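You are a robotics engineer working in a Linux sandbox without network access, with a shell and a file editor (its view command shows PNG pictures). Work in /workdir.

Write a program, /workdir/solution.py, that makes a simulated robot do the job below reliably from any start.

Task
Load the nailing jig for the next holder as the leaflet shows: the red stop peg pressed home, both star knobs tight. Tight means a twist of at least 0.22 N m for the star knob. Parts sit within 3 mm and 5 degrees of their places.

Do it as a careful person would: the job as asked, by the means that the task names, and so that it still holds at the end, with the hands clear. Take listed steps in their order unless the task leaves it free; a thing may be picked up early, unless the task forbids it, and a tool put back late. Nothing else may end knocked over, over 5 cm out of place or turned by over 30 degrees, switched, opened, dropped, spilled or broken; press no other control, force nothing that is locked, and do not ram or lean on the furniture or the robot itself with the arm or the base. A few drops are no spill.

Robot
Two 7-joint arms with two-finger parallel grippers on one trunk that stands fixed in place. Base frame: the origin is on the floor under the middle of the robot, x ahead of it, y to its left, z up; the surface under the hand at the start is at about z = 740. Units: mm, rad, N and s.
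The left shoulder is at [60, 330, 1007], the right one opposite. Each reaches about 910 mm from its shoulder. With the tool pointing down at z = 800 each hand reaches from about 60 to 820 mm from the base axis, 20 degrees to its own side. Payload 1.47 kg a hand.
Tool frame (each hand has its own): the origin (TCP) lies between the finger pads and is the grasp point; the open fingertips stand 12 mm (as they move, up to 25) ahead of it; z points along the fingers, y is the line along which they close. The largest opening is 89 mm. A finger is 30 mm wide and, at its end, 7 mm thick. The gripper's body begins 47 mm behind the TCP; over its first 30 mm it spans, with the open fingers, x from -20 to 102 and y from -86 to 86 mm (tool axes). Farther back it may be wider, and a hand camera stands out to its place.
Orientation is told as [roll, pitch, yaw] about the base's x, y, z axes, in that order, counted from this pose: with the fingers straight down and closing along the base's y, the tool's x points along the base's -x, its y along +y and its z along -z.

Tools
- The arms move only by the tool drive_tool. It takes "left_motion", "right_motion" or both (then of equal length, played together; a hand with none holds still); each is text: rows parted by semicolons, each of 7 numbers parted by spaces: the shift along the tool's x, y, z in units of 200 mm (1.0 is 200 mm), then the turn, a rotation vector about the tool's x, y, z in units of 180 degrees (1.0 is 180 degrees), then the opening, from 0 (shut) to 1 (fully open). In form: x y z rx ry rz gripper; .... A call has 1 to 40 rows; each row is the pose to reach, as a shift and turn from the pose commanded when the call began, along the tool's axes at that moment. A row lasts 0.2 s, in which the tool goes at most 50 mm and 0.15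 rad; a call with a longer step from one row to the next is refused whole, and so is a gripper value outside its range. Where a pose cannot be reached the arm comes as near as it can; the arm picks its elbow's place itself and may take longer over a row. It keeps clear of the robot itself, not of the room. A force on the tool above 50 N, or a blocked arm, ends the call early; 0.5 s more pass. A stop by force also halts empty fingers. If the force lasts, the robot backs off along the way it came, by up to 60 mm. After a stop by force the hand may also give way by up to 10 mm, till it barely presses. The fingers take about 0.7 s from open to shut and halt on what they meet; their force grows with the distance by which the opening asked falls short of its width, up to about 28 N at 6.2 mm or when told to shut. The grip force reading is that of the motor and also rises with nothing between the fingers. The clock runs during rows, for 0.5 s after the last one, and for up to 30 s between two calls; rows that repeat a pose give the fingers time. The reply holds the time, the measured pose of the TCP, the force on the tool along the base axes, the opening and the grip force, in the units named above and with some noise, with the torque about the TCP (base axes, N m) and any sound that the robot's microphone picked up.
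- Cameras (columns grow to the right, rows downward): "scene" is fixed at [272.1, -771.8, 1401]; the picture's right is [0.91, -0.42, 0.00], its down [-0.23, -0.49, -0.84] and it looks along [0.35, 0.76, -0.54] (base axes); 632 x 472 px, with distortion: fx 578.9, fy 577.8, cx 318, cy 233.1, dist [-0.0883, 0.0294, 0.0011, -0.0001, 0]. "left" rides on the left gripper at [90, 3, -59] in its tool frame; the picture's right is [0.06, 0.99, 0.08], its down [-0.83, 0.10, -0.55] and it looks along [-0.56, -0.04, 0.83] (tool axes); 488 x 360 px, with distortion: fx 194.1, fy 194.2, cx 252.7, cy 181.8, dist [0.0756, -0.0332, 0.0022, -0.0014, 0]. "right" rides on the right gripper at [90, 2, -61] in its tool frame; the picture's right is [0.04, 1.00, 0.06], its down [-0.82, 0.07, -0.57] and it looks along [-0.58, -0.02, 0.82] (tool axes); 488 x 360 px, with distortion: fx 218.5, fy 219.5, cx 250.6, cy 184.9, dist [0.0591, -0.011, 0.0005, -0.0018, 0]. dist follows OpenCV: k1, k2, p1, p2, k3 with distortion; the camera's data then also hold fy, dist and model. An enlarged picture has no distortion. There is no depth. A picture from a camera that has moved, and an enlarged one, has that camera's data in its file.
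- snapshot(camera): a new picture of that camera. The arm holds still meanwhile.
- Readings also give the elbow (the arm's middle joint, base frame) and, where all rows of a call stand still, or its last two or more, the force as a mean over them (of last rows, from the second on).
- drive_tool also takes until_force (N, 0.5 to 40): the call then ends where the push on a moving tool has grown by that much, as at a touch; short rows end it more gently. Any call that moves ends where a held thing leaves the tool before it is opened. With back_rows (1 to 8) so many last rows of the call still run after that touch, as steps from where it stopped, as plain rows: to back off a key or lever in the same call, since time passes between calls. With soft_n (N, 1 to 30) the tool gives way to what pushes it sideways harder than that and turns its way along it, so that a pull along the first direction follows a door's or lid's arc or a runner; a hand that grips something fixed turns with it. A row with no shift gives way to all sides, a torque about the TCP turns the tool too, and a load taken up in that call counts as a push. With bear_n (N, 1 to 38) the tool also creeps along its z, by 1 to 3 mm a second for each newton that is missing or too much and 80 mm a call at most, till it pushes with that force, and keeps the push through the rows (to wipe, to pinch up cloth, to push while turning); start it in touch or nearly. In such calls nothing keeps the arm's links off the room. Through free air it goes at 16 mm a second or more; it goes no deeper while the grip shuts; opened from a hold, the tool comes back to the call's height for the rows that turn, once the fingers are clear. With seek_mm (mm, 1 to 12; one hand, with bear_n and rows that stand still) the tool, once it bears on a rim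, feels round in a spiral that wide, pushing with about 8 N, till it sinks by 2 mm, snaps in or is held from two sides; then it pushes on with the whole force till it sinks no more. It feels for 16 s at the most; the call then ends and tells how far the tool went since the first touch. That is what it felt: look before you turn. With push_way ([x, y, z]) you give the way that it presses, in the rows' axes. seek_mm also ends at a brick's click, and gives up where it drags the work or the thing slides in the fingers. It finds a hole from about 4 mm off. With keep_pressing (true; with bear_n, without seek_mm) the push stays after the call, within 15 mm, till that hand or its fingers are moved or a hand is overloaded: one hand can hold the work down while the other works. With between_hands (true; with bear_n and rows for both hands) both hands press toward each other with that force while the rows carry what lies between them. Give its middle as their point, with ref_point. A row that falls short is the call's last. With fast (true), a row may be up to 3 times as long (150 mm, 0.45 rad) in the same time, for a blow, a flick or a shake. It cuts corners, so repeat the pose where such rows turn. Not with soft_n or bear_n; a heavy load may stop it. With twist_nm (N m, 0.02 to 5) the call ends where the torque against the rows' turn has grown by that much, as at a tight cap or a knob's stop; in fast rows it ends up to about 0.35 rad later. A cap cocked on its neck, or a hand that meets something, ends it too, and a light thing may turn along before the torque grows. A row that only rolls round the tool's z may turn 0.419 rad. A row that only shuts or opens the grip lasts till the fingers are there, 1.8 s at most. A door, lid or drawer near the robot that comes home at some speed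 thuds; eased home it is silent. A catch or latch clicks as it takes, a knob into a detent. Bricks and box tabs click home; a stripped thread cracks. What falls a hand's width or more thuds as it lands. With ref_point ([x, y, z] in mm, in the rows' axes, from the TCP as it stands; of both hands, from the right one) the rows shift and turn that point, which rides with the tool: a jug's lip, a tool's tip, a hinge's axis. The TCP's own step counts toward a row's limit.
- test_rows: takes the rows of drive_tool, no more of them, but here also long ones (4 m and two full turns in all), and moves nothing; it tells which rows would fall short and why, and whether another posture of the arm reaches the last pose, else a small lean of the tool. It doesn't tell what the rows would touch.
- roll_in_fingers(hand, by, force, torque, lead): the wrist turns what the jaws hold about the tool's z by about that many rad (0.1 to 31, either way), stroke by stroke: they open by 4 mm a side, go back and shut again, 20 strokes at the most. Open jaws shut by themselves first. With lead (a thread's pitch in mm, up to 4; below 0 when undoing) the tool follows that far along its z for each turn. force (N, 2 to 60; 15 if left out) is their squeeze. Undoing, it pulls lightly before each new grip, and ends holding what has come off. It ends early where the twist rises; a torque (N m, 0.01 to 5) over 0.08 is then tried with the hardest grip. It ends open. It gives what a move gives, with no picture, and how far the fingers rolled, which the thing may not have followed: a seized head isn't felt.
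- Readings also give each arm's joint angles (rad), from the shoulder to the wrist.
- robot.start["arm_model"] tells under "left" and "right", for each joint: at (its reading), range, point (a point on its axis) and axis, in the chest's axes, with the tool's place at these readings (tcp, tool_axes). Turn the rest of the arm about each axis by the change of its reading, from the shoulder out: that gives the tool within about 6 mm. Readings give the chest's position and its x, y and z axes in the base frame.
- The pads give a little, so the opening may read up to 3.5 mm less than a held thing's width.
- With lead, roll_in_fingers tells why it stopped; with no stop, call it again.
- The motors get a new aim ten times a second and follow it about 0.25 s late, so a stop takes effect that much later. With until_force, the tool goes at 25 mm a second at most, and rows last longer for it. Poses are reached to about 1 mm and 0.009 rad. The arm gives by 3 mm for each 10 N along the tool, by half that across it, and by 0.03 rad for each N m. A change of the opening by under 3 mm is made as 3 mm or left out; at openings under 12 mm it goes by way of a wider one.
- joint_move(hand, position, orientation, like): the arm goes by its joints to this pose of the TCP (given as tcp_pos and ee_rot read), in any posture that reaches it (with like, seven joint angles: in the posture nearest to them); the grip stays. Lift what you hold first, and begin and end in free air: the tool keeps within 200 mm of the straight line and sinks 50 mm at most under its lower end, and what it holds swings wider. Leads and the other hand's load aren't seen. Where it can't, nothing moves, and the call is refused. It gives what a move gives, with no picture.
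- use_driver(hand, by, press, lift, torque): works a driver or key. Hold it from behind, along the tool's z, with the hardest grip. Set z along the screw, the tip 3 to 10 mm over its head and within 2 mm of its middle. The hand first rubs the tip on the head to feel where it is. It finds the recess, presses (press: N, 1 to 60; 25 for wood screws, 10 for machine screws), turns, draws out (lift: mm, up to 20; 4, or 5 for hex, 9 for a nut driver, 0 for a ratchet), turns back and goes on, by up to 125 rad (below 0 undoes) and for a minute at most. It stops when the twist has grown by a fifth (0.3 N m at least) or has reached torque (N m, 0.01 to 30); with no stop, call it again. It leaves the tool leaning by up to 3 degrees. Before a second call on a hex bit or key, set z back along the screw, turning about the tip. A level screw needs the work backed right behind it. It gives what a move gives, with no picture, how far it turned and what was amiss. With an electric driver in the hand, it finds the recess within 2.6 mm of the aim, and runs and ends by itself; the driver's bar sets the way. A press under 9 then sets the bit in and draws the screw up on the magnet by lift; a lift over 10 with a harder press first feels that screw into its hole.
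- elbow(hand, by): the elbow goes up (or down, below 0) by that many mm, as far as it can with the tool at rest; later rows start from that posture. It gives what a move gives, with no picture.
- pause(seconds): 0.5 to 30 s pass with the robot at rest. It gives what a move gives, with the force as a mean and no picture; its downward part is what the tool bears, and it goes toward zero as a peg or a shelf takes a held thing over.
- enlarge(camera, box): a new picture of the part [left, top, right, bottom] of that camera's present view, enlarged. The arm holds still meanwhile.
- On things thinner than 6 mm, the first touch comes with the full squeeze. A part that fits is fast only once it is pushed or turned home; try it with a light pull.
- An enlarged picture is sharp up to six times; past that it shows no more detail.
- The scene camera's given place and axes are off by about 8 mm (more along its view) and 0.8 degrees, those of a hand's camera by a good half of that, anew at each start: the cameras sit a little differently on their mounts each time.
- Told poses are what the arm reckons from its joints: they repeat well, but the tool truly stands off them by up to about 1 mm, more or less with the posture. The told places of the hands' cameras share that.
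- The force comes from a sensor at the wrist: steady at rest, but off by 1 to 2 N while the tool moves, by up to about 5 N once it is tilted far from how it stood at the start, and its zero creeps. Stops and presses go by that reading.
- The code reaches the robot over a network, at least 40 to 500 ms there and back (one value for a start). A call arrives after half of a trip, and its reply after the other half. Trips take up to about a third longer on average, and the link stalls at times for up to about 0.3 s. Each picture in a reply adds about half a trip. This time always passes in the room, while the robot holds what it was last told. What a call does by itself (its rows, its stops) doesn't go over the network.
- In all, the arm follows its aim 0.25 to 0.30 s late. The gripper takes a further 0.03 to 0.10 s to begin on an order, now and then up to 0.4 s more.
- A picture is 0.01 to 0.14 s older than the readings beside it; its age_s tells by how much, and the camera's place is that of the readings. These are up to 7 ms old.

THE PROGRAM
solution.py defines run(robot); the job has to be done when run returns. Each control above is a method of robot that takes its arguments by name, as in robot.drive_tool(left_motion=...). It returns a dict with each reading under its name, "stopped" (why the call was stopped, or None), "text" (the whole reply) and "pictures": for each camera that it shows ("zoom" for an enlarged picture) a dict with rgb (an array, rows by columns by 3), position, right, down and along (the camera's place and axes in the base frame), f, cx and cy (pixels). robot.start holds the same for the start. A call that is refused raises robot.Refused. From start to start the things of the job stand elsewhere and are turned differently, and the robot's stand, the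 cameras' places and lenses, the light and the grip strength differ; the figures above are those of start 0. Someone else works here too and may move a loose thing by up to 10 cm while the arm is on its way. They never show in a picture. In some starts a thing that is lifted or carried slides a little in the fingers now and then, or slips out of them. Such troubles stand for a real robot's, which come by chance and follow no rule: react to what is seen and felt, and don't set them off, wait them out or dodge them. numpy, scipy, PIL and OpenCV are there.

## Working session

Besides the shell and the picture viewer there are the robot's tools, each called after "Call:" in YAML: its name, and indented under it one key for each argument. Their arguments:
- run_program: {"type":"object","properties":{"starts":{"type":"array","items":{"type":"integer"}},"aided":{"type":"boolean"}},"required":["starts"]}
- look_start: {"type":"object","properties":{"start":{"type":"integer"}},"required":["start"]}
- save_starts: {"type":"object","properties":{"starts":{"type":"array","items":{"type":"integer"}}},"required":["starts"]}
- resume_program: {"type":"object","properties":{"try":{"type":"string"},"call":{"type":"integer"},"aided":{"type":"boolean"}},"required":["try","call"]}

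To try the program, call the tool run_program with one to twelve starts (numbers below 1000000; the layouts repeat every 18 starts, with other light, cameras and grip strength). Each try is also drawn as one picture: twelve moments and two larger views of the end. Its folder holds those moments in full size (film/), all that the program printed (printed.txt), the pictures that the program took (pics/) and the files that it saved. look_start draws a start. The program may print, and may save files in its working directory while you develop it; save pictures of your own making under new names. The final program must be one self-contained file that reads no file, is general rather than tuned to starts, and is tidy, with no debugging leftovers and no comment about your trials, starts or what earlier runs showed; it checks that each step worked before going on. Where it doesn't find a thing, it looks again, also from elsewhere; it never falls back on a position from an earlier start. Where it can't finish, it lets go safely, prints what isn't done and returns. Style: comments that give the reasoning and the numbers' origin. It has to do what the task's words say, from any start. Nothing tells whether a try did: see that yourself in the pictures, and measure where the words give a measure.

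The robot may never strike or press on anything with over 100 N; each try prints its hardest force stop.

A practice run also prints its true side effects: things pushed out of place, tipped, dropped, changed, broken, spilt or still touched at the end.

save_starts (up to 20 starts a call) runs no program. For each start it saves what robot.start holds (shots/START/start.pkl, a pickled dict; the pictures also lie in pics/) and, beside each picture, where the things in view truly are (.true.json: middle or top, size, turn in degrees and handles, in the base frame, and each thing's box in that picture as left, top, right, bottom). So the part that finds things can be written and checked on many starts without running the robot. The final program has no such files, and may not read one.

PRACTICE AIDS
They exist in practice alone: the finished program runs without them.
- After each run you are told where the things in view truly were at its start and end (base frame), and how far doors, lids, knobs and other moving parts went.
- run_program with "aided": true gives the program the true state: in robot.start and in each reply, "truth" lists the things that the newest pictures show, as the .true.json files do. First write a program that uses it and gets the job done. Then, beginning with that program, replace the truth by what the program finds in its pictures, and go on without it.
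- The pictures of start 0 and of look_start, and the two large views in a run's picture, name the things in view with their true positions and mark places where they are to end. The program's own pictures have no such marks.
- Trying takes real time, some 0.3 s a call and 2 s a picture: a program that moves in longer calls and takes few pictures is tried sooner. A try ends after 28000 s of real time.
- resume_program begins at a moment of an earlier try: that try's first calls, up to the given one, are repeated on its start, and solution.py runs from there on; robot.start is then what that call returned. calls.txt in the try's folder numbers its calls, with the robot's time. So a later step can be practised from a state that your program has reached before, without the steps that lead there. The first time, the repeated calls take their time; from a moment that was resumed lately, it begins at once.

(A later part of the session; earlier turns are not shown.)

```bash
cd /workdir/dev && cat mk.sh && wc -l src/* && cat src/p7_job.py
```

```text
#!/bin/bash
# mk.sh [python dict for the dev wrapper | final]
cd /workdir/dev
if [ "$1" = final ]; then cat src/p*.py > ../solution.py
else (cat src/p*.py; echo; echo "CFG = dict($1)"; cat dbg.py) > ../solution.py; fi
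python -m py_compile ../solution.py && wc -l ../solution.py
   205 src/p1_geo.py
   179 src/p2_shapes.py
   398 src/p3_vision.py
   208 src/p4_arm.py
   329 src/p5_plan.py
   334 src/p6_bench.py
   440 src/p7_job.py
  2093 total


# --------------------------------------------------------------------------
# The job
# --------------------------------------------------------------------------
class Job(Bench):
    def __init__(self, robot):
        super().__init__(robot)
        self.begun = False
        self.fastened = []                 # names of parts, once for each time that they proved fast
        self.homes = {}                    # kind: the pose from which one was last taken
        self.shaken = False                # something has fallen or jammed since the jig was examined
        self.chance = np.random.default_rng(0)

    def seat(self, part):
        return self.jig.pose @ scaled(part.seat, self.scale)

    def ways(self, part, body=None):
        return Ways(self.arms, part, self.jig, self.room(body), self.table,
                    lambda: self.chance.random() * self.failures)

    def begin(self):
        """Find all things first: each one is also in the way of the hands."""
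        (left, right), views = zip(*map(self.calibrate, self.arms))
        # The two arms differ by up to 3 mm, and by up to 1 % in the scale.
        self.anchor = left.pose @ step_of(six_of(inv(left.pose) @ right.pose) / 2)
        self.jig = Body(SHAPES["jig"], self.anchor, (left.scale + right.scale) / 2)
        self.find_leaflet(views)
        for kind in ("core", "guide", "knob", "side", "peg"):
            self.stock(kind, thorough=False)
        self.begun = True

    def forget(self, body, stray=False):
        """A body is not where it was thought to be."""
        body.stray = body.stray or stray
        self.loose = [other for other in self.loose if other is not body]
        self.seated = {name: other for name, other in self.seated.items() if other is not body}
        self.fastened = [name for name in self.fastened if name in self.seated]
        self.missed[body.kind] = body

    # ---- taking ----
    def take(self, way, body):
        """Look once more from just behind the grip, go in by touch and shut the fingers."""
        arm, grip = way.arm, way.grip
        if not arm.go(back(body.pose @ grip.tool, 35), until_force=5):
            raise Trouble("the hand met something")
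        if self.sight(arm, body) < SEEN or tilt_of(body.pose @ grip.tool) > tilt_of(arm.tool) + 15:
            raise Trouble("it is no longer where it was")
        arm.go(back(body.pose @ grip.tool, 30), 10, until_force=5)
        arm.feel(body.pose @ grip.tool, 5, 2.5)
        if (inv(body.pose @ grip.tool) @ arm.tool)[2, 3] < -3:
            raise Trouble("the fingers met something")
        arm.open_to(0)
        # The pads give: the opening may read 3.5 mm less than the width.
        if not max(grip.width - 4.5, 4) < arm.opening < grip.width + 3:
            arm.open_to(way.opening)
            raise Trouble("the fingers missed it")
        pose = inv(arm.tool) @ body.pose
        pose[1, 3] -= (pose @ grip.tool)[1, 3]         # the pads centre it
        arm.load, arm.grip = Body(body.shape, pose, self.scale, arm), grip

    def pick(self, way, body):
        arm = way.arm
        self.park(self.other(arm))
        self.travel(arm, back(body.pose @ way.grip.tool, 35))
        arm.open_to(way.opening)
        self.forget(body)                              # should this fail, it is looked for anew
        if self.size_up(way, body, -EX) < SEEN or tilt_of(body.pose @ way.grip.tool) > STEEPEST + 5:
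            raise Trouble("it is no longer where it was")
        self.take(way, body)
        if not body.stray:
            self.homes[body.kind] = body.pose
        if not arm.go(raised(arm.aim, 40), 15, until_force=35):
            self.release(arm, way.opening)
            raise Trouble("it is stuck")
        return arm

    def fetch(self, part):
        """Pick up a part of this kind and give the arm that holds it; or else make it easier to get at."""
        bodies = list(filter(self.on_jig, self.lying(part.kind))) or self.lying(part.kind)
        if not bodies:
            raise Trouble("it is not to be found")
        choices = [(self.ways(part, body), body) for body in bodies]
        for plan in (Ways.straight, Ways.roundabout):
            # One that has fallen goes first, as it may lie on the other.
            options = [(not body.stray, *plan(ways, body.pose), body) for ways, body in choices]
            for *_, way, body in sorted(options, key=itemgetter(0, 1)):
                if way:
                    return self.pick(way, body)
        ways, body = max(choices, key=lambda choice: choice[1].stray)
        # A finger needs 25 mm of room beside the part, a knuckle 50 mm.
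        stroke, own = ways.shoving(body), Obstacles(body.surface(3.0))
        gap = 25 if stroke and self.failures < 4 else 50
        cleared = self.clear(part.kind, lambda other: not own.miss(other.surface(3.0), gap))
        self.forget(body, stray=bool(stroke))
        if stroke and not cleared:
            body.pose = shift(*stroke.track[-1]) @ body.pose
            self.shove(*stroke)
        if self.failures > 2 and self.lying(part.kind):
            return self.fetch(part)                    # its twin, then: the fingers go in by touch
        raise Trouble("no hand can get at it as it lies")

    def shove(self, arm, start, track, dragging):
        """Fingers that drag bear on the part with many times its weight; those that push stay clear
        of what is below them."""
        self.visit(arm, raised(start, 25))
        arm.open_to(0)
        if arm.go(raised(start, 25), until_force=4):
            touched = arm.feel(raised(start, -5 * dragging), 2)
            if not dragging:
                arm.go(raised(arm.aim, 2 * touched))
                arm.feel(shift(*track[-1]) @ arm.aim, 4, 2.5)
            elif touched:
                for step in np.diff(track, axis=0):
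                    if not arm.go(shift(*step) @ arm.aim, 8, bear_n=5, push_way=(-arm.aim[2, :3]).tolist()):
                        break
        arm.go(raised(arm.aim, 60), 15)

    def slides(self, arm):
        """How the load may have slid between the pads, out to their very tips, and swung; held by
        tapered edges, also turned."""
        pads, shifts = shift(0, 0, tip_ahead(arm.opening) - 7), shift(0, 0, 9) @ grid((13.5, 0, 16.5), 1.5)
        moves = [shifts @ pads @ turn(EY, pitch) @ turn(EZ, roll) @ inv(pads)
                 for pitch in range(-18, 19, 2) for roll in (range(-4, 5, 2) if arm.opening > 42 else [0])]
        return inv(arm.load.pose) @ np.concatenate(moves) @ arm.load.pose

    def hand_over(self, giver, way):
        taker, meeting = way.arm, way.pose @ giver.grip.tool
        self.visit(giver, meeting)
        giver.go(meeting)
        body = self.body(giver.load.kind, giver.tool @ giver.load.pose)
        taker.open_to(way.opening)
        taker.swing(back(way.pose @ way.grip.tool, 110))
        if self.size_up(way, body, 3 * giver.tool[:3, 2] - EX + EZ, self.slides(giver)) < SEEN:
            raise Trouble("the other hand does not see it")
        if differ(inv(giver.tool) @ body.pose, inv(giver.grip.tool), 9, 7):
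            giver.load.pose = inv(giver.tool) @ body.pose
            giver.grip = giver.true_grip()
            raise Trouble("it has slid too far for the grip that the other hand meant to take")
        self.take(way, body)
        self.release(giver, giver.opening + 14)
        giver.go(back(giver.aim, 70), 20)
        return taker

    def regrip(self, arm, ways):
        """Pass the load on if only the other hand can seat it; gives the arm that then holds it."""
        way = not ways.placing(arm, arm.grip) and ways.passing(arm, arm.grip)[1]
        return self.hand_over(arm, way) if way else arm

    # ---- putting ----
    def measure(self, arm):
        """How the load sits in the fingers."""
        if self.gauge(arm, arm.load, self.slides(arm), gliding(arm.load, EY, 2, 2)) < SEEN:
            raise Trouble("it is not in the fingers as it was")

    def lower(self, part, way, ways):
        """Bring the load over its seat and down until it touches; if that is too soon, up again
        and down a little to one side."""
        def goal():
            return self.jig.pose @ seat @ inv(arm.load.pose)
        arm, seat = way.arm, inv(self.jig.pose) @ way.pose
        self.visit(arm, way.pose @ way.grip.tool)
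        self.measure(arm)
        over = arm.drawn_in(raised(goal(), ways.rise + 6), 40)
        if over is None or not ways.room.let_by(arm, way.pose @ inv(arm.load.pose), arm.opening + 4, (0.6, 2)):
            arm.grip = arm.true_grip()
            raise Trouble("it has slid too far to be seated in the way that was meant")
        if np.linalg.norm((arm.aim - goal())[:2, 3]) > 4:
            arm.go(over, 15, until_force=part.force)
        # The guide's holes have play enough for its edge to catch on a pin: it slants away from them.
        slant = shift(*-1.2 * self.jig.pose[:3, 1] * (part.kind == "guide"))
        for x, y in ((0, 0), (0, 0), (1.2, 0), (-1.2, 0), (0, 1.2), (0, -1.2)):
            arm.go(raised(goal(), part.hover), 10, until_force=part.force)
            self.measure(arm)
            arm.go(shift(x, y, part.hover) @ goal(), 10, until_force=part.force)
            arm.feel(shift(x, y, -3) @ slant @ goal(), part.force)
            if (arm.tool - goal())[2, 3] < part.short and (part.kind != "knob" or self.engage(arm)):
                return
            arm.go(raised(arm.aim, 6), 10)
        self.shaken = True
        raise Trouble("it does not go into its seat")

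    def release(self, arm, opening):
        body = self.body(arm.load.kind, arm.tool @ arm.load.pose)
        arm.load = None
        arm.open_to(opening)
        arm.go(back(arm.aim, 40), 10)
        return body

    def resting_places(self, arm, room):
        """Where such a part stood before; else clear spots of the table, with the hand above it, first
        those between the arms. The fingertips may reach below it, so it hangs a little clear."""
        load = arm.load
        if load.kind in self.homes:
            yield from self.homes.pop(load.kind) @ np.array(TURNS[load.kind])
        up = max(np.r_[np.eye(3), -np.eye(3)], key=lambda axis: -axis @ load.pose[2, :3])
        rest = inv(frame(np.roll(up, 1), np.cross(up, np.roll(up, 1)), up, [0, 0, 0]))
        points = load.shape.surface(4.0) * self.scale
        height = self.table - apply(rest, points)[:, 2].min()
        for (gap, clear), y, x, yaw in product([(45, 4), (25, 4), (12, 15)], sorted(range(-360, 361, 40), key=abs),
                                               range(470, 720, 40), range(0, 360, 90)):
            pose = shift(x, y, height + clear) @ turn(EZ, yaw) @ rest
            if on_table(self.jig, apply(pose, points)) and room.miss(apply(raised(pose, gap), points), gap):
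                yield pose

    def put_down(self, arm):
        """Set the load down by touch, outside the jig. It may settle, so it is then looked for anew."""
        ways, arm.grip = self.ways(self.waiting(arm.load.kind)[0]), arm.true_grip()
        places = (ways.access(arm, arm.grip, pose) for pose in self.resting_places(arm, ways.room))
        way = next(filter(None, places), None)
        if way is None:
            raise Trouble("there is no room to put it down")
        goal = way.pose @ arm.grip.tool
        self.visit(arm, goal)
        if arm.go(raised(goal, 40), until_force=4):
            arm.feel(raised(goal, -20), 4)
        self.forget(self.release(arm, way.opening), stray=True)

    def examine(self, arm, part):
        """Look at a part in the jig: its shift (mm) and turn (degrees) from its seat, or None."""
        body = self.seated[part.name]
        before = body.pose
        if self.gauge(arm, body, grid((6, 6, 6), 1.2), spread(2, 2), [self.seat(part)]) < SEEN:
            body.pose = before
            return None
        off = inv(self.seat(part)) @ body.pose
        turned = min(np.linalg.norm(six_of(off @ alike)[3:]) for alike in TURNS[part.kind])
        return off[:3, 3], angle(off[:3, 2], EZ) if part.kind in ("peg", "knob") else np.degrees(turned)

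    def confirm(self, arm, part):
        """A part that is not in its seat counts as loose again. The task allows 3 mm and 5 degrees;
        the pictures are good to about 0.7 mm and 0.5 degrees. A peg stands proud until it is pressed;
        a guide that is not flat would squeeze the face slat aside."""
        body, most = self.seated[part.name], 1.3 if part.kind == "guide" else 3.5
        for _ in range(2):
            found = self.examine(arm, part)
            if found and np.linalg.norm(found[0][:2 if part.kind == "peg" else 3]) < 2.3 and found[1] < most:
                return
            self.visit(arm, self.over_jig(arm))
        self.forget(body, stray=True)
        if found:
            self.loose.append(body)
        raise Trouble("the %s is not in its seat" % part.name)

    def over_jig(self, arm):
        return pointing_down(*self.jig.pose[:2, 3] - (20, 0), self.table + 200, 10 * arm.sign)

    def review(self):
        """See that a mishap has not shifted the parts that no others hold down."""
        self.shaken = False
        self.visit(self.right, self.over_jig(self.right))
        for part in reversed(PARTS):
            if part.name in self.seated and part.kind not in ("peg", "knob"):
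                self.confirm(self.right, part)
                if part.kind in ("face", "guide"):
                    break

    def clear(self, due, hinders):
        """Move one part that is in the way of the kind that is due to a free spot; True if it was done."""
        for body in self.loose:
            if body.kind != due and self.waiting(body.kind) and hinders(body):
                ways = self.ways(self.waiting(body.kind)[0], body)
                way = ways.straight(body.pose)[1] or ways.roundabout(body.pose)[1]
                if way:
                    body.stray = True                  # so that it is not put back there
                    self.put_down(self.regrip(self.pick(way, body), ways))
                    self.stock(body.kind)
                    return True
        return False

    def load(self, part):
        arm = next((arm for arm in self.arms if arm.load), None)
        if arm and arm.load.kind != part.kind:
            arm = self.put_down(arm)
        if arm is None:
            # What has fallen is found first, or it would be taken for the part that it covers.
            if self.stock(part.kind) and self.shaken:
                self.review()
            self.clear(part.kind, lambda body: body.stray and self.on_jig(body))
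            arm = self.fetch(part)
        ways = self.ways(part)
        arm = self.regrip(arm, ways)
        way = ways.placing(arm, arm.grip)
        if way is None:
            self.put_down(arm)
            raise Trouble("as it was held it could not be seated")
        self.lower(part, way, ways)
        self.seated[part.name] = self.release(arm, way.opening)
        if part.kind != "knob":                        # that one was tried with a pull
            self.confirm(arm, part)

    # ---- fastening ----
    def upright_over(self, body, place, width, yaws):
        """The easier arm, and its tool pose with the fingertips at this place on the body."""
        options = [(arm, back(place @ turn(EZ, yaw) @ DOWN, tip_ahead(width)))
                   for arm in self.arms for yaw in yaws]
        room = self.room(body)
        for arm, tool in sorted(options, key=lambda option: strain(*option)):
            if arm.posture(raised(tool, 40)) is not None and room.let_by(arm, tool, width + 14):
                return arm, tool
        raise Trouble("no hand can get at it")

    def press(self, part):
        """Press the peg home with the shut fingers; gripped, it would slide up between them."""
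        top = raised(self.seat(part), PEG_TOP * self.scale)
        arm, tool = self.upright_over(self.seated[part.name], top, 0, range(0, 360, 15))
        self.visit(arm, raised(tool, 35))
        arm.open_to(0)
        arm.go(raised(tool, 14), 10, until_force=3)
        touched = arm.feel(raised(tool, -5), 3)
        # The arm gives way under the push, sideways too, which would cock the peg in its hole.
        # So the push grows in steps, and each one takes back the drift and yields to the side force
        # of the last. Push fits take up to 35 N; the robot stops at 50 N.
        rest, start, moved, snapped = arm.rest_force(), arm.tool, np.zeros(3), False
        for _ in range(25 if touched else 0):
            push, drift = arm.read("ft_force") - rest, (arm.tool - start) @ (0, 0, tip_ahead(0), 1)
            firm = push[2] > 25 if snapped else push[2] > 40 and np.linalg.norm(push[:2]) < 3
            if firm or (arm.tool - tool)[2, 3] < -5:
                break
            step = np.r_[0.2 * push[:2] - 0.8 * drift[:2], -np.clip(0.5 * (43 - push[2]), 0, 3.5)]
            reply = arm.drive([shift(*step) @ arm.aim] * 3)
            moved += step
            snapped = snapped or "snap" in reply["text"]
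            if reply["stopped"]:
                break
        arm.go(shift(*-moved) @ arm.aim, 8)
        arm.go(raised(tool, 40))
        arm.open_to(60)
        found = self.examine(arm, part)
        # Unpressed it stands 5 mm proud. Where the pictures don't show it, the sound has to do.
        if not (found[0][2] < 1.5 + snapped if found else snapped):
            self.confirm(arm, part)
            raise Trouble("it has not gone home")
        self.fastened.append(part.name)

    def engage(self, arm):
        """Start the knob on its stud under a light push, and try it with a light pull: the fingers
        must not open before the thread holds it."""
        start, knob = arm.aim, arm.aim @ arm.load.pose
        free = 165 + arm.sign * np.degrees(arm.read("joint angles")[6])      # what the wrist can still turn
        path = [knob @ turn(EZ, -yaw) @ inv(arm.load.pose) for yaw in np.arange(0, min(free, 300), 8)]
        arm.drive(path, bear_n=5)
        low = arm.tool
        arm.feel(raised(arm.aim, 9), 9, 1.0)
        if (arm.tool - low)[2, 3] < 3.5:
            arm.go(low, 5)
            return True
        arm.drive([raised(pose, 9) for pose in path[::-1] + [start]], until_force=9)
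        return False

    def tighten(self, part):
        """Turn a knob until the wrist feels the twist, and see that it is down on the guide."""
        knob, width = self.seated[part.name], 35.5 * self.scale
        place = shift(*self.seat(part)[:2, 3], knob.pose[2, 3] + 4) @ turn(EZ, yaw_of(knob.pose))
        arm, tool = self.upright_over(knob, place, width, range(0, 360, 60))
        self.visit(arm, raised(tool, 20))
        arm.open_to(width + 14)
        arm.go(raised(tool, 20), 10, until_force=4)
        arm.feel(tool, 4)
        arm.open_to(0)
        gripped, firm, rolled = abs(arm.opening - width) < 4, False, 0.0
        # It takes about six turns, of which one call makes three. The twist asked for is well over
        # the 0.22 N m of the task, as the wrist feels it only to some 0.05 N m.
        for _ in range(5 if gripped else 0):
            reply = arm.call("roll_in_fingers", hand=arm.side, by=25.0, torque=0.33, lead=1.5 * self.scale)
            arm.aim = arm.tool
            firm, rolled = "torque asked for" in reply["text"], rolled + reply["fingers rolled"]
            if firm:
                break
        arm.open_to(width + 14)
        arm.go(raised(arm.aim, 40), 10)
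        found = self.examine(arm, part)
        if not gripped and not found:
            self.forget(knob, stray=True)
        # Half a radian may be the fingers settling on the lobes. More than that may have drawn the
        # guide down from under the other knob, whose second try then counts no longer.
        if rolled > 0.6:
            self.fastened = list(dict.fromkeys(self.fastened))
        if not firm or (found and found[0][2] > 3):
            raise Trouble("it is not tight on the guide")
        self.fastened.append(part.name)

    # ---- the whole ----
    def steps(self):
        """What is still to do, in the leaflet's order: (name, action)."""
        if not self.begun:
            yield "find the jig", self.begin
        for part in PARTS:
            if part.name not in self.seated:
                yield "seat the " + part.name, partial(self.load, part)
            if part.kind == "peg" and part.name not in self.fastened:
                yield "press the stop peg home", partial(self.press, part)
            if part.kind == "knob" and part.name not in self.fastened:
                yield "tighten the " + part.name, partial(self.tighten, part)
        for part in PARTS:
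            if part.kind == "knob" and self.fastened.count(part.name) < 2:
                yield "try the %s again" % part.name, partial(self.tighten, part)

    def recover(self, let_go):
        """Note what has fallen, back empty hands off, and if asked put down what is held."""
        self.left.call("pause", seconds=1.5)           # emptied fingers shut, what fell comes to rest
        for arm in self.arms:
            arm.aim = arm.tool
            if arm.load and arm.opening < 3:
                self.forget(self.body(arm.load.kind, arm.tool @ arm.load.pose), stray=True)
                arm.load, self.shaken = None, True
            if not arm.load and self.headroom(arm, arm.tool) < 100:
                arm.go(back(arm.aim, 50), 15, until_force=10)
        for arm in self.arms:
            if arm.load and let_go:
                self.put_down(arm)

    def attempt(self, name, action):
        try:
            action()
            return True
        except (Trouble, self.left.robot.Refused, ValueError) as trouble:     # the last: a fit broke down
            print("Could not %s: %s." % (name, trouble))
            return False

    def run(self):
        """A step gets twelve tries in a row; a part that fails twice as it is held is taken anew."""
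        for _ in range(55):
            step = next(self.steps(), None)
            if step is None or self.failures == 12:
                break
            self.failures = 0 if self.attempt(*step) else self.failures + 1
            if self.failures:
                self.attempt("get clear", partial(self.recover, self.failures % 2 == 0))
        for arm in self.arms:
            if arm.load:
                self.attempt("let go", partial(self.put_down, arm))
        for arm in self.arms:
            self.attempt("take the %s hand away" % arm.side, partial(self.park, arm))
        undone = [name for name, _ in self.steps()]
        print("Not done: %s." % "; ".join(undone) if undone else "The jig is loaded.")


def run(robot):
    Job(robot).run()
```

```bash
cd /workdir/dev && cat src/p6_bench.py src/p4_arm.py
```

```text
# --------------------------------------------------------------------------
# Moving about the table, and finding what is on it
# --------------------------------------------------------------------------
SEEN = 0.35     # support for a thing that is there is 0.5 to 0.9, for chance edges up to 0.3
IN_SLOT = spread([2, 0.7, 0.7], [2, 0.5, 0.3])     # a slat in the rack can slide lengthwise and lean


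class Bench:
    """The two arms and what they know of the things on the table."""

    def __init__(self, robot):
        readings = dict(robot.start)
        self.arms = self.left, self.right = [Arm(robot, readings, side) for side in ("left", "right")]
        self.jig = self.leaflet = None
        self.anchor = None                 # the jig's pose as it was measured while empty
        self.seated = {}                   # name: the body in that seat
        self.loose = []                    # parts that lie about, and the rack and the peg's block
        self.missed = {}                   # kind: the body as it was last known
        self.failures = 0                  # in the step at hand

    @property
    def scale(self):
        return self.jig.scale

    @property
    def table(self):
        return self.jig.pose[2, 3] - PLATE_THICK * self.scale

    def body(self, kind, pose):
        return Body(SHAPES[kind], pose, self.scale)

    def lying(self, kind):
        return [body for body in self.loose if body.kind == kind]

    def waiting(self, kind):
        return [part for part in PARTS if part.kind == kind and part.name not in self.seated]

    def things(self, but=None):
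        """All that is known to stand on the table."""
        return [body for body in (self.jig, *self.seated.values(), *self.loose) if body not in (None, but)]

    def room(self, but=None):
        """What the hands must keep off."""
        points = [self.leaflet.surface(2.5)] + [thing.surface(1.5) for thing in self.things(but)]
        return Obstacles(np.concatenate(points), [shift(0, 0, self.table), self.left.wall])

    def on_jig(self, body):
        return np.all(np.abs(apply(inv(self.jig.pose), body.surface(4.0))[:, :2]) < (100, 70), axis=1).any()

    # ---- moving ----
    def other(self, arm):
        return self.arms[arm is self.left]

    def headroom(self, arm, tool):
        """By how much the hand and its load pass over all things at this pose. Until the table is
        measured it is taken 20 mm higher than the task tells."""
        return apply(tool, arm.bulk())[:, 2].min() - (self.table if self.jig else 760.0) - OVER_ALL

    def aloft(self, arm, tool, extra=0.0):
        """The pose raised over all things; if need be, drawn in to the shoulder and off the wall."""
        tool = raised(tool, max(0.0, extra - self.headroom(arm, tool)))
        # Near the ends of the wrist's turn there is no plain posture, yet the arm may stand there.
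        for aside, roll in product((0, 40), repeat=2):
            pose = arm.drawn_in(shift(*aside * arm.wall[:3, 2]) @ tool @ turn(EZ, roll), 120)
            if pose is not None:
                return pose @ turn(EZ, -roll)
        raise Trouble("a pose is out of the %s arm's reach" % arm.side)

    def travel(self, arm, goal):
        """Up, and over to above the goal; higher if the hand would dip as its joints swing, and
        further from the wall if it would come within 25 mm of it."""
        start, extra, aside = arm.aim, 0.0, 0.0
        for _ in range(4):
            up, over = (self.aloft(arm, shift(*aside * arm.wall[:3, 2]) @ pose, extra) for pose in (start, goal))
            if aside or up[2, 3] > arm.aim[2, 3] + 2:
                arm.go(up)
            joints = arm.posture(over)
            if joints is None:
                break
            path = [arm.chain(q)[0] for q in np.linspace(arm.read("joint angles"), joints, 12)]
            dip = -min(self.headroom(arm, tool) for tool in path)
            near = 25 - min(apply(inv(arm.wall) @ tool, arm.bulk())[:, 2].min() for tool in path)
            if dip < 10 and near < 0:
                break
            extra, aside = extra + max(dip, 0), aside + (near > 0) * (near + 10)
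        if differ(arm.tool, over, 2, 1):
            arm.swing(over)
        if aside:
            arm.go(self.aloft(arm, goal), until_force=8)

    def park(self, arm):
        """Out of the other arm's way, with the camera turned to the jig."""
        goal = pointing_down(450, 250 * arm.sign, 1070, -45 * arm.sign) @ turn(EY, -28)
        if differ(arm.tool, goal, 10, 5):
            self.travel(arm, goal)

    def visit(self, arm, goal):
        self.park(self.other(arm))
        self.travel(arm, goal)

    # ---- looking ----
    def pictures(self, arm, points=None, margin=5.0, count=1):
        boxes = [[0, 0, *arm.lens["rgb"].shape[1::-1]]] if points is None else arm.boxes(points, margin, count)
        return [View(arm, self.arms, arm.call("enlarge", camera=arm.side, box=box)["pictures"]["zoom"])
                for box in boxes]

    def look(self, arm, bodies, margin, count):
        """Enlarged pictures of all that shows of these bodies."""
        outlook = Outlook(arm, self.arms)
        points = np.concatenate([outlook.visible(body, self.things(), 3.0)[1] for body in bodies])
        return self.pictures(arm, apply(outlook.camera, points) if len(points) else None, margin, count)

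    def survey(self, arm):
        """From here the camera sees the arm's half of the table and the jig; after a failure, from
        another side."""
        x, y, yaw = [(500, 200, 0), (540, 120, 20), (480, 270, -25)][self.failures % 3]
        self.visit(arm, pointing_down(x, y * arm.sign, 1060, yaw * arm.sign))

    def calibrate(self, arm):
        """Find the jig, and with it and the fingers the camera's true place on the hand; gives the
        jig as this arm reckons it, and the widest view of it."""
        self.jig, arm.fix = None, np.eye(4)
        self.survey(arm)
        own = [self.pictures(arm, apply(arm.tool, [0, s * 47, 5]), 22)[0] for s in (-1, 1)]
        fingers = own[1].fingers = own[0].fingers
        moves = arm.mount @ grid((15, 15, 24), (1, 1, 3)) @ inv(arm.mount)
        choose(own, fingers, scan(own, fingers, moves, cell=1.2), spread(3, 0.5), (), (2.5, 1.5, 1.0, 0.7))
        arm.fix = inv(arm.mount) @ inv(fingers.pose) @ arm.mount
        fingers.pose = np.eye(4)
        views = self.pictures(arm) + own
        # Its plate lies on the table, at about z = 740, and its pins are on the side away from the robot.
        found = [(score, Body(SHAPES["jig"], pose, scale)) for scale in (0.93, 0.97, 1.01)
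                 for score, pose in search(views[0], Body(SHAPES["jig"], shift(0, 0, 740 + PLATE_THICK), scale),
                                           np.arange(-120, -59, 2.0), (540, -180), (780, 180), 1)]
        jig = max(found, key=FIRST)[1]
        free = {jig: spread(10, [0.2, 0.2, 2])}
        fit(views, free, reaches=(6, 4, 3, 2), calibrate=True, spacing=2.5)
        # Seen from three sides, the mount's errors differ from those of the jig's place. One view
        # left its height and scale open by some 15 mm.
        for yaw in (0, 135, 270):
            arm.swing(pointing_down(590, 10 * arm.sign, 970, yaw * arm.sign))
            views = self.look(arm, [jig], 10, 1) + views
            fit(views, free, reaches=(16, 12, 9, 6, 4, 2.5, 1.5, 0.8), calibrate=True, spacing=2.5)
        if support(views[:3], jig) < 0.5:
            raise Trouble("the jig is not to be seen")
        self.jig = jig
        # It is screwed to the table, whose left end, 480 mm from it, stands at the wall.
        self.left.wall = self.right.wall = jig.pose @ shift(-490) @ turn(EY, 90)
        return jig, min(views, key=lambda view: view.f)

    def sight(self, arm, body, count=2, moves=None, aside=()):
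        """Look closely at a body and put its pose right; gives how well it is borne out."""
        views, others = [*self.look(arm, [body], 9 if moves is None else 20, count), *aside], self.things(body)
        moves = grid(2.4 * body.play[:3], 1.2) if moves is None else moves
        return choose(views, body, [body.pose] + scan(views, body, moves, others), body.play, others)

    def size_up(self, way, body, free_side, moves=None):
        """The same for a part that the hand is about to take. A slat that is to go between the fingers
        shows edge on, which hides how far off it is; so the hand first looks from a step aside."""
        arm, here = way.arm, way.arm.aim
        if way.grip.width > 2 * SLAT_THICK:
            return self.sight(arm, body, 2, moves)
        arm.go(self.aloft(arm, here @ shift(0, np.copysign(80, here[:3, 1] @ free_side))), until_force=8)
        aside = self.look(arm, [body], 20, 1)
        arm.go(here)
        score = self.sight(arm, body, 2, moves, aside)
        body.play = spread([2, 0.5, 2], [2, 1, 0.3])
        return score

    def reckon(self, pose):
        """Take the jig, with all that is seated in it, to stand at this pose."""
        for body in self.seated.values():
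            body.pose = pose @ inv(self.jig.pose) @ body.pose
        self.jig.pose = pose

    def gauge(self, arm, body, moves, uncertain, also=()):
        """The same for a part in or over the jig, and for the jig, which each arm in each posture
        reckons to be up to 3 mm elsewhere.

        A load may hide most of the jig from its own hand. So the parked hand looks on from the side:
        wherever its camera truly is, it sees how the two stand to each other.
        """
        own = self.look(arm, [body], 10, 2) + self.look(arm, [self.jig], 6, 1)
        aside, = self.look(self.other(arm), [body, self.jig], 8, 1)
        jig, hiding, others = self.body("jig", self.anchor), [body, *self.things(self.jig)], self.things(body)
        jig.play = spread(1.5, [0.2, 0.2, 0.4])
        places = [self.anchor, *scan(own, jig, grid((4.5, 4.5, 3), 0.75), hiding, 1.0)]
        plain = choose([aside], jig, places[:1], spread(3, 0.3), hiding, (6, 4, 2.5, 1.5, 1.0)) > SEEN + 0.1
        views, eye = own + [aside] if plain else own, inv(jig.pose) @ aside.told
        choose(own, jig, places, jig.play, hiding)
        self.reckon(jig.pose)
        aside.told, aside.play = jig.pose @ eye, spread(0.1, 0.01)
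        choose(views, body, [body.pose, *also, *scan(views, body, moves, others)], uncertain, others)
        # Now both together, from each place where the hand's own camera might see the jig.
        pose, aside.play, results = body.pose, spread(3, 0.3), []
        for place in places:
            body.pose, jig.pose, aside.told, aside.slack = pose, place, place @ eye, np.eye(4)
            fit(views, {body: uncertain, jig: jig.play}, hiding)
            score = support(views, body, [jig, *hiding])
            results.append((score + support(own, jig, hiding), score, body.pose, jig.pose))
        _, score, pose, place = max(results, key=FIRST)
        self.reckon(place)
        body.pose = pose
        return score

    # ---- finding ----
    def find_leaflet(self, views):
        """Its lower edge, 4 mm over the table behind the jig, is the line of some 440 mm along which
        the pictures turn bright. It leans back by 30 degrees; to be safe it is taken steeper."""
        images, found = [view.without([self.jig]).mean(2) for view in views], []
        for yaw in np.arange(-20, 20, 0.5):
            corner = self.jig.pose @ shift(0, 115, 4 - PLATE_THICK * self.scale) @ turn(EZ, yaw) @ shift(-360)
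            tops = np.array([view.top_view(image, corner, (10, 1), (72, 120)) for view, image in zip(views, images)])
            steps = np.nansum(np.clip(tops[:, 4:] - tops[:, :-4], -30, 30), 0)
            sums = cv2.blur(steps, (44, 1), borderType=cv2.BORDER_CONSTANT)
            y, x = np.unravel_index(sums.argmax(), sums.shape)
            found.append((sums[y, x], corner @ shift(10 * x, y) @ turn(EX, -25)))
        self.leaflet = Body(SHAPES["leaflet"], max(found, key=FIRST)[1])

    def find_resting(self, arm, kind, count):
        """Find things of a kind that stand as they should on this arm's side, until count are known."""
        self.survey(arm)
        wide, known, found = self.pictures(arm), self.things(), []
        yaws = {"peg": [0.0], "knob": range(0, 60, 6), "rack": range(-180, 0, 4)}
        rest = self.body(kind, shift(0, 0, self.table + BLOCK_TOP * self.scale * (kind == "peg")))
        low, high = sorted([-120 * arm.sign, 460 * arm.sign])
        for score, pose in search(wide[0], rest, yaws.get(kind, range(-180, 180, 4)),
                                  (370, low), (830, high), 12, known):
            body = self.body(kind, pose)
            body.play = gliding(body, EZ, 2.5, 3)
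            found.append((score + choose(wide, body, [pose], body.play, known, (4, 2.5, 1.5)), body))
        found = [(self.sight(arm, body, 1), body) for _, body in sorted(found, key=FIRST)[-count - 2:]]
        least = SEEN - 0.05 if kind == "rack" else SEEN + 0.08       # slats hide a third of the rack
        for score, body in sorted(found, key=FIRST, reverse=True):
            alike = self.lying(kind)
            if score > least and len(alike) < count and all(differ(body.pose, b.pose, 20, 360) for b in alike):
                self.loose.append(body)
                if kind == "peg":
                    self.find_block(arm, body)

    def find_block(self, arm, peg):
        """The peg stands in the middle of a block; find how that is turned."""
        self.loose = [body for body in self.loose if body.kind != "block"]
        block = self.body("block", shift(*peg.pose[:2, 3], self.table))
        block.play = gliding(block, EZ, 2, 4)
        choose(self.look(arm, [block], 15, 1), block, [block.pose @ turn(EZ, yaw) for yaw in range(0, 90, 8)],
               block.play, self.things())
        self.loose.append(block)

    def find_racked(self, arm):
        """Find the rack, and which slat stands in which slot, and which way round."""
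        before, self.loose = self.loose, [body for body in self.loose if not body.racked]
        self.find_resting(arm, "rack", 1)
        if not self.lying("rack"):
            self.loose = before
            return
        rack, = self.lying("rack")
        rack.racked = True
        views = self.pictures(arm, apply(rack.pose, [(x, y, z) for x, y in oblong(90, 60) for z in (0, 90)]), 5, 2)
        for slot in (-1, 0, 1):
            results = []
            for (kind, half, taper), flip in product([("side", SIDE_HALF, SIDE_TAPER), ("face", FACE_HALF, TAPER)],
                                                     (0, 180)):
                pose = shift(0, slot * SLOT_PITCH, SLOT_FLOOR + half) @ turn(EZ, flip) @ turn(EY, taper)
                slat = self.body(kind, rack.pose @ scaled(pose @ UPRIGHT, self.scale))
                poses = [pose @ shift(x) for pose in leanings(slat) for x in (0, -3, 3)]
                results.append((choose(views, slat, poses, IN_SLOT, self.things(), (2, 1.2, 0.8)), slat))
< truncated lines 270-277 >
...oo."""
        leeway = np.ptp(body.shape.corners()[:, 0]) / 5
        views, others, poses = self.look(arm, [body], leeway, 2), self.things(), []
        for pose, yaw in product((body.pose, levelled(body.pose)), (0, 180)):
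            body.pose = pose @ turn(EZ, yaw)
            poses += [body.pose, *scan(views, body, grid((leeway, 6, 6), 1.2), others, count=2)]
        score = choose(views + aside, body, poses, body.play, others)
        ends = support(views + aside, body, others, crosswise=True)
        # The views leave its distance open by some mm, but it cannot lie in the table.
        sunk, ray = self.table - body.surface(3.0)[:, 2].min(), (views[0].camera - body.pose)[:3, 3]
        body.pose = shift(*ray * max(sunk, 0.0) / ray[2]) @ body.pose
        return score > SEEN + 0.1 and ends > SEEN - 0.05 and sunk < 6

    def scour(self, kind, spot):
        """Find a part that lies anyhow, on anything, within some 120 mm of a spot: it is where the
        pictures show depth that neither the table nor a known thing explains."""
        arm = self.left if spot[1] > 0 else self.right
        stand = np.clip(spot, (400, -430), (760, arm.wall[1, 3] - 220))      # within reach
        x, y = stand - arm.shoulder[:2]
        tool = pointing_down(*stand, self.table + 210, np.degrees(np.arctan2(y, x)) + 30 * arm.sign)
        tool = self.aloft(arm, tool @ shift(-20)) @ shift(35)
        self.visit(arm, tool)
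        views = []
        for x, y in ((0, 0), (-30, 0), (0, 30), (30, 0), (0, -30)):
            arm.go(tool @ shift(x, y))
            views += self.pictures(arm, [*spot, self.table + 30], 125)
        for slat in self.lying("side") + self.lying("face"):
            if slat.racked and np.linalg.norm(slat.pose[:2, 3] - spot) < 120:      # what fell may have tipped it
                choose(views, slat, leanings(slat), IN_SLOT, self.things(slat), (2, 1.2, 0.8))
        points = relief(views, self.table + np.arange(-12.0, 150.0))
        x, y, _ = apply(inv(self.leaflet.pose), points).T
        leaflet = (np.abs(x) < 280) & (y > -3)
        points = points[(points[:, 2] > self.table + 3.5) & (self.room().tree.query(points)[0] > 4) & ~leaflet]
        body, others = self.body(kind, np.eye(4)), self.things()
        body.stray = True
        for clump in clumps(points, np.ptp(body.shape.corners(), axis=0).max() / 2, 3):
            poses = matches(clump, body, self.table, 8)
            if (poses and choose(views[:3], body, poses, spread(3, 3), others, (4, 3, 2, 1.2)) > SEEN - 0.1
                    and self.is_there(arm, body, views[1:4])):
                # As a slat topples, its top edge goes farthest.
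                x, y, _ = body.pose[:3, 3] - apply(self.missed.get(kind, body).pose, -80 * EY)
                body.pose = max(body.pose @ TURNS[kind], key=lambda pose: pose[:3, 1] @ (x, y, 10))
                self.loose.append(body)
                return

    def stock(self, kind, thorough=True):
        """Look, from one place after another, until all loose parts of this kind are known."""
        last, count = self.missed.get(kind, self.jig), len(self.waiting(kind))
        arms = self.arms if kind in ("side", "face", "peg") else self.arms[::-1]
        usual = [partial(self.find_racked, arm) if kind in ("side", "face")
                 else partial(self.find_resting, arm, kind, count) for arm in arms]
        spots = sorted([last.pose[:2, 3], *product((470, 600, 730), range(-375, 376, 150))],
                       key=lambda spot: np.linalg.norm(spot - last.pose[:2, 3]))
        anyhow = [partial(self.scour, kind, spot) for spot in spots if thorough]
        for look in anyhow[:3] + usual + anyhow[3:] if last.stray else usual + anyhow:
            if len(self.lying(kind)) < count:
                look()
        return len(self.lying(kind)) >= count


# --------------------------------------------------------------------------
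# The arms
# --------------------------------------------------------------------------
DOWN = np.diag([-1.0, 1.0, -1.0, 1.0])     # the tool at roll = pitch = yaw = 0
WIDEST = 88.8                              # what the opening reads when fully open
WRIST = 120.0                              # the forearm bulges 110 mm beside the wrist's first joint
OVER_ALL = 135.0                           # the studs, the tallest things, end 115 mm over the table


class Trouble(Exception):
    """A step did not work out; the job then looks at how things are and tries again."""


def pointing_down(x, y, z, yaw):
    return shift(x, y, z) @ turn(EZ, yaw) @ DOWN


def camera_pose(picture):
    axes = Rotation.from_matrix(np.c_[picture["right"], picture["down"], picture["along"]])
    return frame(*axes.as_matrix().T, picture["position"])


class Arm:
    """One arm, its gripper and its camera; readings is shared and always the newest."""

    def __init__(self, robot, readings, side):
        self.robot, self.readings, self.side = robot, readings, side
        self.sign = 1 if side == "left" else -1
        self.model = readings["arm_model"][side]
        self.chest = frame(*np.array(readings["chest axes"]), readings["chest position"])
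        self.shoulder = apply(self.chest, self.model["point"][0])
        self.asked = WIDEST
        self.load = self.grip = None       # the body in the fingers, and how it was taken
        self.fix = np.eye(4)               # the true camera in the frame of the told one
        self.wall = shift(0, 450) @ turn(EX, 90)       # z points into the room; measured with the jig
        self.lens = self.call("snapshot", camera=side)["pictures"][side]
        self.mount = inv(self.tool) @ camera_pose(self.lens)
        self.camera = camera_shape(*self.mount[:3, 3])
        self.aim = self.tool               # the pose last commanded, as far as it is known

    def call(self, name, **arguments):
        reply = getattr(self.robot, name)(**arguments)
        self.readings.update(reply)
        if self.load and name != "pause" and (self.opening < 3 or "left the tool" in reply["text"]):
            raise Trouble("it has slipped out of the fingers")
        return reply

    def read(self, name):
        return np.array(self.readings[self.side + "_" + name], float)

    @property
    def tool(self):
        rotation = Rotation.from_euler("xyz", self.read("ee_rot")).as_matrix()
        return frame(*rotation.T, self.read("tcp_pos")) @ DOWN

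    @property
    def opening(self):
        return float(self.read("opening"))

    def true_grip(self):
        """The grip as the load now sits in it, rather than as it was meant."""
        return self.grip._replace(tool=inv(self.load.pose))

    def outline(self, opening):
        """Points on the fingers, and on the rest of the hand, in the tool frame."""
        opening = round(2 * opening) / 2
        return (finger_shape(opening).surface(2.5),
                np.r_[hand_shape(opening).surface(6.0), self.camera.surface(6.0)])

    def bulk(self):
        """Points on the hand as it is now, and on its load."""
        return np.concatenate(self.outline(self.opening) + ((self.load.surface(4.0),) if self.load else ()))

    def chain(self, joints):
        """The tool's pose and a point and the direction of each joint's axis."""
        T, points, axes = self.chest, [], []
        for q, at, point, axis in zip(joints, *(self.model[k] for k in ("at", "point", "axis"))):
            point, axis = np.array(point), unit(np.array(axis))
            points.append(apply(T, point))
            axes.append(T[:3, :3] @ axis)
            T = T @ shift(*point) @ turn(axis, np.degrees(q - at)) @ shift(*-point)
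        return T @ frame(*self.model["tool_axes"], self.model["tcp"]), np.array(points), np.array(axes)

    def posture(self, goal):
        """The plain posture at this pose, or None: joint 3 at zero, so that the elbow stays over
        the line from shoulder to wrist. Left to itself the elbow drifts out toward the wall."""
        hub = apply(goal, [0.0, 0.0, -250.0]) - self.shoulder
        if np.linalg.norm(hub) > 800:
            return None
        bearing = np.arctan2(hub[1], hub[0])
        # Start from the tool pointing down, and lean it over to the goal in a few steps.
        lean = np.cross(-EZ, goal[:3, 2])
        lean = unit(lean) * np.radians(angle(-EZ, goal[:3, 2]))
        upright = step_of(np.r_[0, 0, 0, -lean]) @ goal
        roll = wrap(self.sign * (yaw_of(upright @ DOWN) - np.degrees(bearing)) - 180.0)
        joints = np.array([-self.sign * bearing, 0.3, 0.0, 1.5, 0.0, 1.3, np.radians(roll)])
        for share in np.minimum(np.arange(40) / 12.0, 1.0):
            aim = step_of(np.r_[0, 0, 0, lean * share]) @ upright
            aim[:3, 3] = self.shoulder + hub + 250.0 * aim[:3, 2]
            tool, points, axes = self.chain(joints)
            error = np.r_[(aim - tool)[:3, 3] / 300.0, six_of(aim @ inv(tool))[3:]]
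            if share == 1.0 and np.linalg.norm(error) < 1e-3:
                joints[6] = np.radians(wrap(np.degrees(joints[6])))
                low, high = np.array(self.model["range"]).T
                clear = apply(inv(self.wall), points[4])[2] > WRIST
                return joints if clear and np.all((joints > low + 0.1) & (joints < high - 0.1)) else None
            J = np.r_[np.cross(axes, tool[:3, 3] - points).T / 300.0, axes.T]
            J[:, 2] = 0.0
            step = J.T @ np.linalg.solve(J @ J.T + 1e-4 * np.eye(6), error)
            joints += step * min(1.0, 0.3 / np.abs(step).max())
        return None

    def follows(self, poses):
        """Whether the arm can come down from over all things and go through these poses. With the
        hand nearly in line with the forearm the wrist would whirl round, and throw the elbow out."""
        over = raised(poses[0], 130)
        over[:2, 3] += 0.1 * (self.shoulder - over[:3, 3])[:2]
        postures = list(takewhile(lambda joints: joints is not None, map(self.posture, [*poses, over])))
        return len(postures) > len(poses) and np.ptp(postures, axis=0)[4:].max() < 0.8

    def drawn_in(self, tool, most):
        """The pose, drawn toward the shoulder by up to most mm if it is out of reach; or None."""
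        inward = unit((self.shoulder - tool[:3, 3]) * (1, 1, 0))
        poses = (shift(*inward * distance) @ tool for distance in range(0, most + 1, 4))
        return next((pose for pose in poses if self.posture(pose) is not None), None)

    def drive(self, poses, **stops):
        """Rows count from the commanded pose, which is not told. It is reckoned along, and drawn
        a little toward the measured pose, which strays from it by some 0.5 mm at each move."""
        back, grip = inv(self.aim), np.clip(self.asked / WIDEST, 0.0, 1.0)
        steps = [six_of(back @ pose) / np.repeat([200.0, np.pi], 3) for pose in poses]
        rows = ";".join(" ".join("%.5f" % v for v in (*step, grip)) for step in steps)
        reply = self.call("drive_tool", **{self.side + "_motion": rows}, **stops)
        lost = reply["stopped"] or differ(poses[-1], self.tool, 2.5, 1.5)
        self.aim = self.tool if lost else poses[-1] @ step_of(0.25 * six_of(inv(poses[-1]) @ self.tool))
        return reply

    def go(self, goal, speed=30.0, **stops):
        """Go straight, at most speed mm a row, gently at both ends; False if the arm was stopped."""
        six = six_of(inv(self.aim) @ goal)
        # The sine profile's longest step is pi / 2 of the mean; a row may turn by 0.15 rad.
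        count = np.pi / 2 * max(np.linalg.norm(six[:3]) / speed, np.linalg.norm(six[3:]) / 0.12)
        count = int(np.clip(np.ceil(count), 1, 40))
        shares = 0.5 - 0.5 * np.cos(np.arange(1, count + 1) * np.pi / count)
        return not self.drive([self.aim @ step_of(six * share) for share in shares], **stops)["stopped"]

    def feel(self, goal, force, speed=1.5):
        """Creep straight on; True at a touch. The arm stops 0.25 s late, which at 1.5 mm a row
        is 2 mm or 6 N more."""
        six = six_of(inv(self.aim) @ goal)
        count = int(np.clip(np.ceil(np.linalg.norm(six[:3]) / speed), 1, 40))
        path = [self.aim @ step_of(six * k / count) for k in range(1, count + 1)]
        return bool(self.drive(path, until_force=force)["stopped"])

    def swing(self, goal, splits=3):
        """Go by the joints, through free air, into the plain posture at the goal."""
        joints = self.posture(goal)
        if joints is None:
            raise Trouble("a pose is out of the %s arm's reach" % self.side)
        angles = Rotation.from_matrix((goal @ DOWN)[:3, :3]).as_euler("xyz")
        try:
            reply = self.call("joint_move", hand=self.side, position=goal[:3, 3].tolist(),
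                              orientation=angles.tolist(), like=joints.tolist())
        except self.robot.Refused as refusal:
            if not splits:
                raise Trouble("the %s arm was refused: %s" % (self.side, refusal))
            # A long way may be refused where its halves are not.
            self.swing(self.chain((self.read("joint angles") + joints) / 2)[0], splits - 1)
            return self.swing(goal, splits - 1)
        self.aim = self.tool if reply["stopped"] else goal
        if reply["stopped"]:
            raise Trouble("the %s arm was stopped: %s" % (self.side, reply["stopped"]))

    def rest_force(self):
        """The force as a mean over rows that stand still."""
        self.drive([self.aim] * 3)
        return self.read("ft_force")

    def open_to(self, opening):
        self.asked = min(opening, WIDEST)
        self.drive([self.aim] * 2)

    def boxes(self, points, margin, count):
        """Up to count boxes of the picture that show these points and margin mm around them."""
        lens, size = self.lens, np.array(self.lens["rgb"].shape[1::-1])
        q = apply(inv(self.tool @ self.mount @ self.fix), points).reshape(-1, 3)
        depth = np.maximum(q[:, 2:], 20.0)
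        at, rim = np.array([lens["cx"], lens["cy"]]) + lens["f"] * q[:, :2] / depth, lens["f"] * margin / depth
        low, high = np.clip(at - rim, 0, size), np.clip(at + rim, 0, size)

        def share(group):
            return (high[group].max(0) - low[group].min(0)) / size
        groups = [np.arange(len(at))]
        # Halve the largest box again and again; a picture is sharp up to six times.
        while len(groups) < count and share(groups[-1]).max() > 0.2:
            group = groups.pop()
            along = at[group, share(group).argmax()]
            first = along <= (along.min() + along.max()) / 2
            groups = sorted(groups + [g for g in (group[first], group[~first]) if len(g)],
                            key=lambda g: share(g).max())
            if first.all():
                break
        for group in groups:
            half = size / 2 * np.clip(share(group).max(), 1 / 6, 1.0)
            middle = np.clip((low[group].min(0) + high[group].max(0)) / 2, half, size - half)
            yield [int(round(v)) for v in (*(middle - half), *(middle + half))]
```

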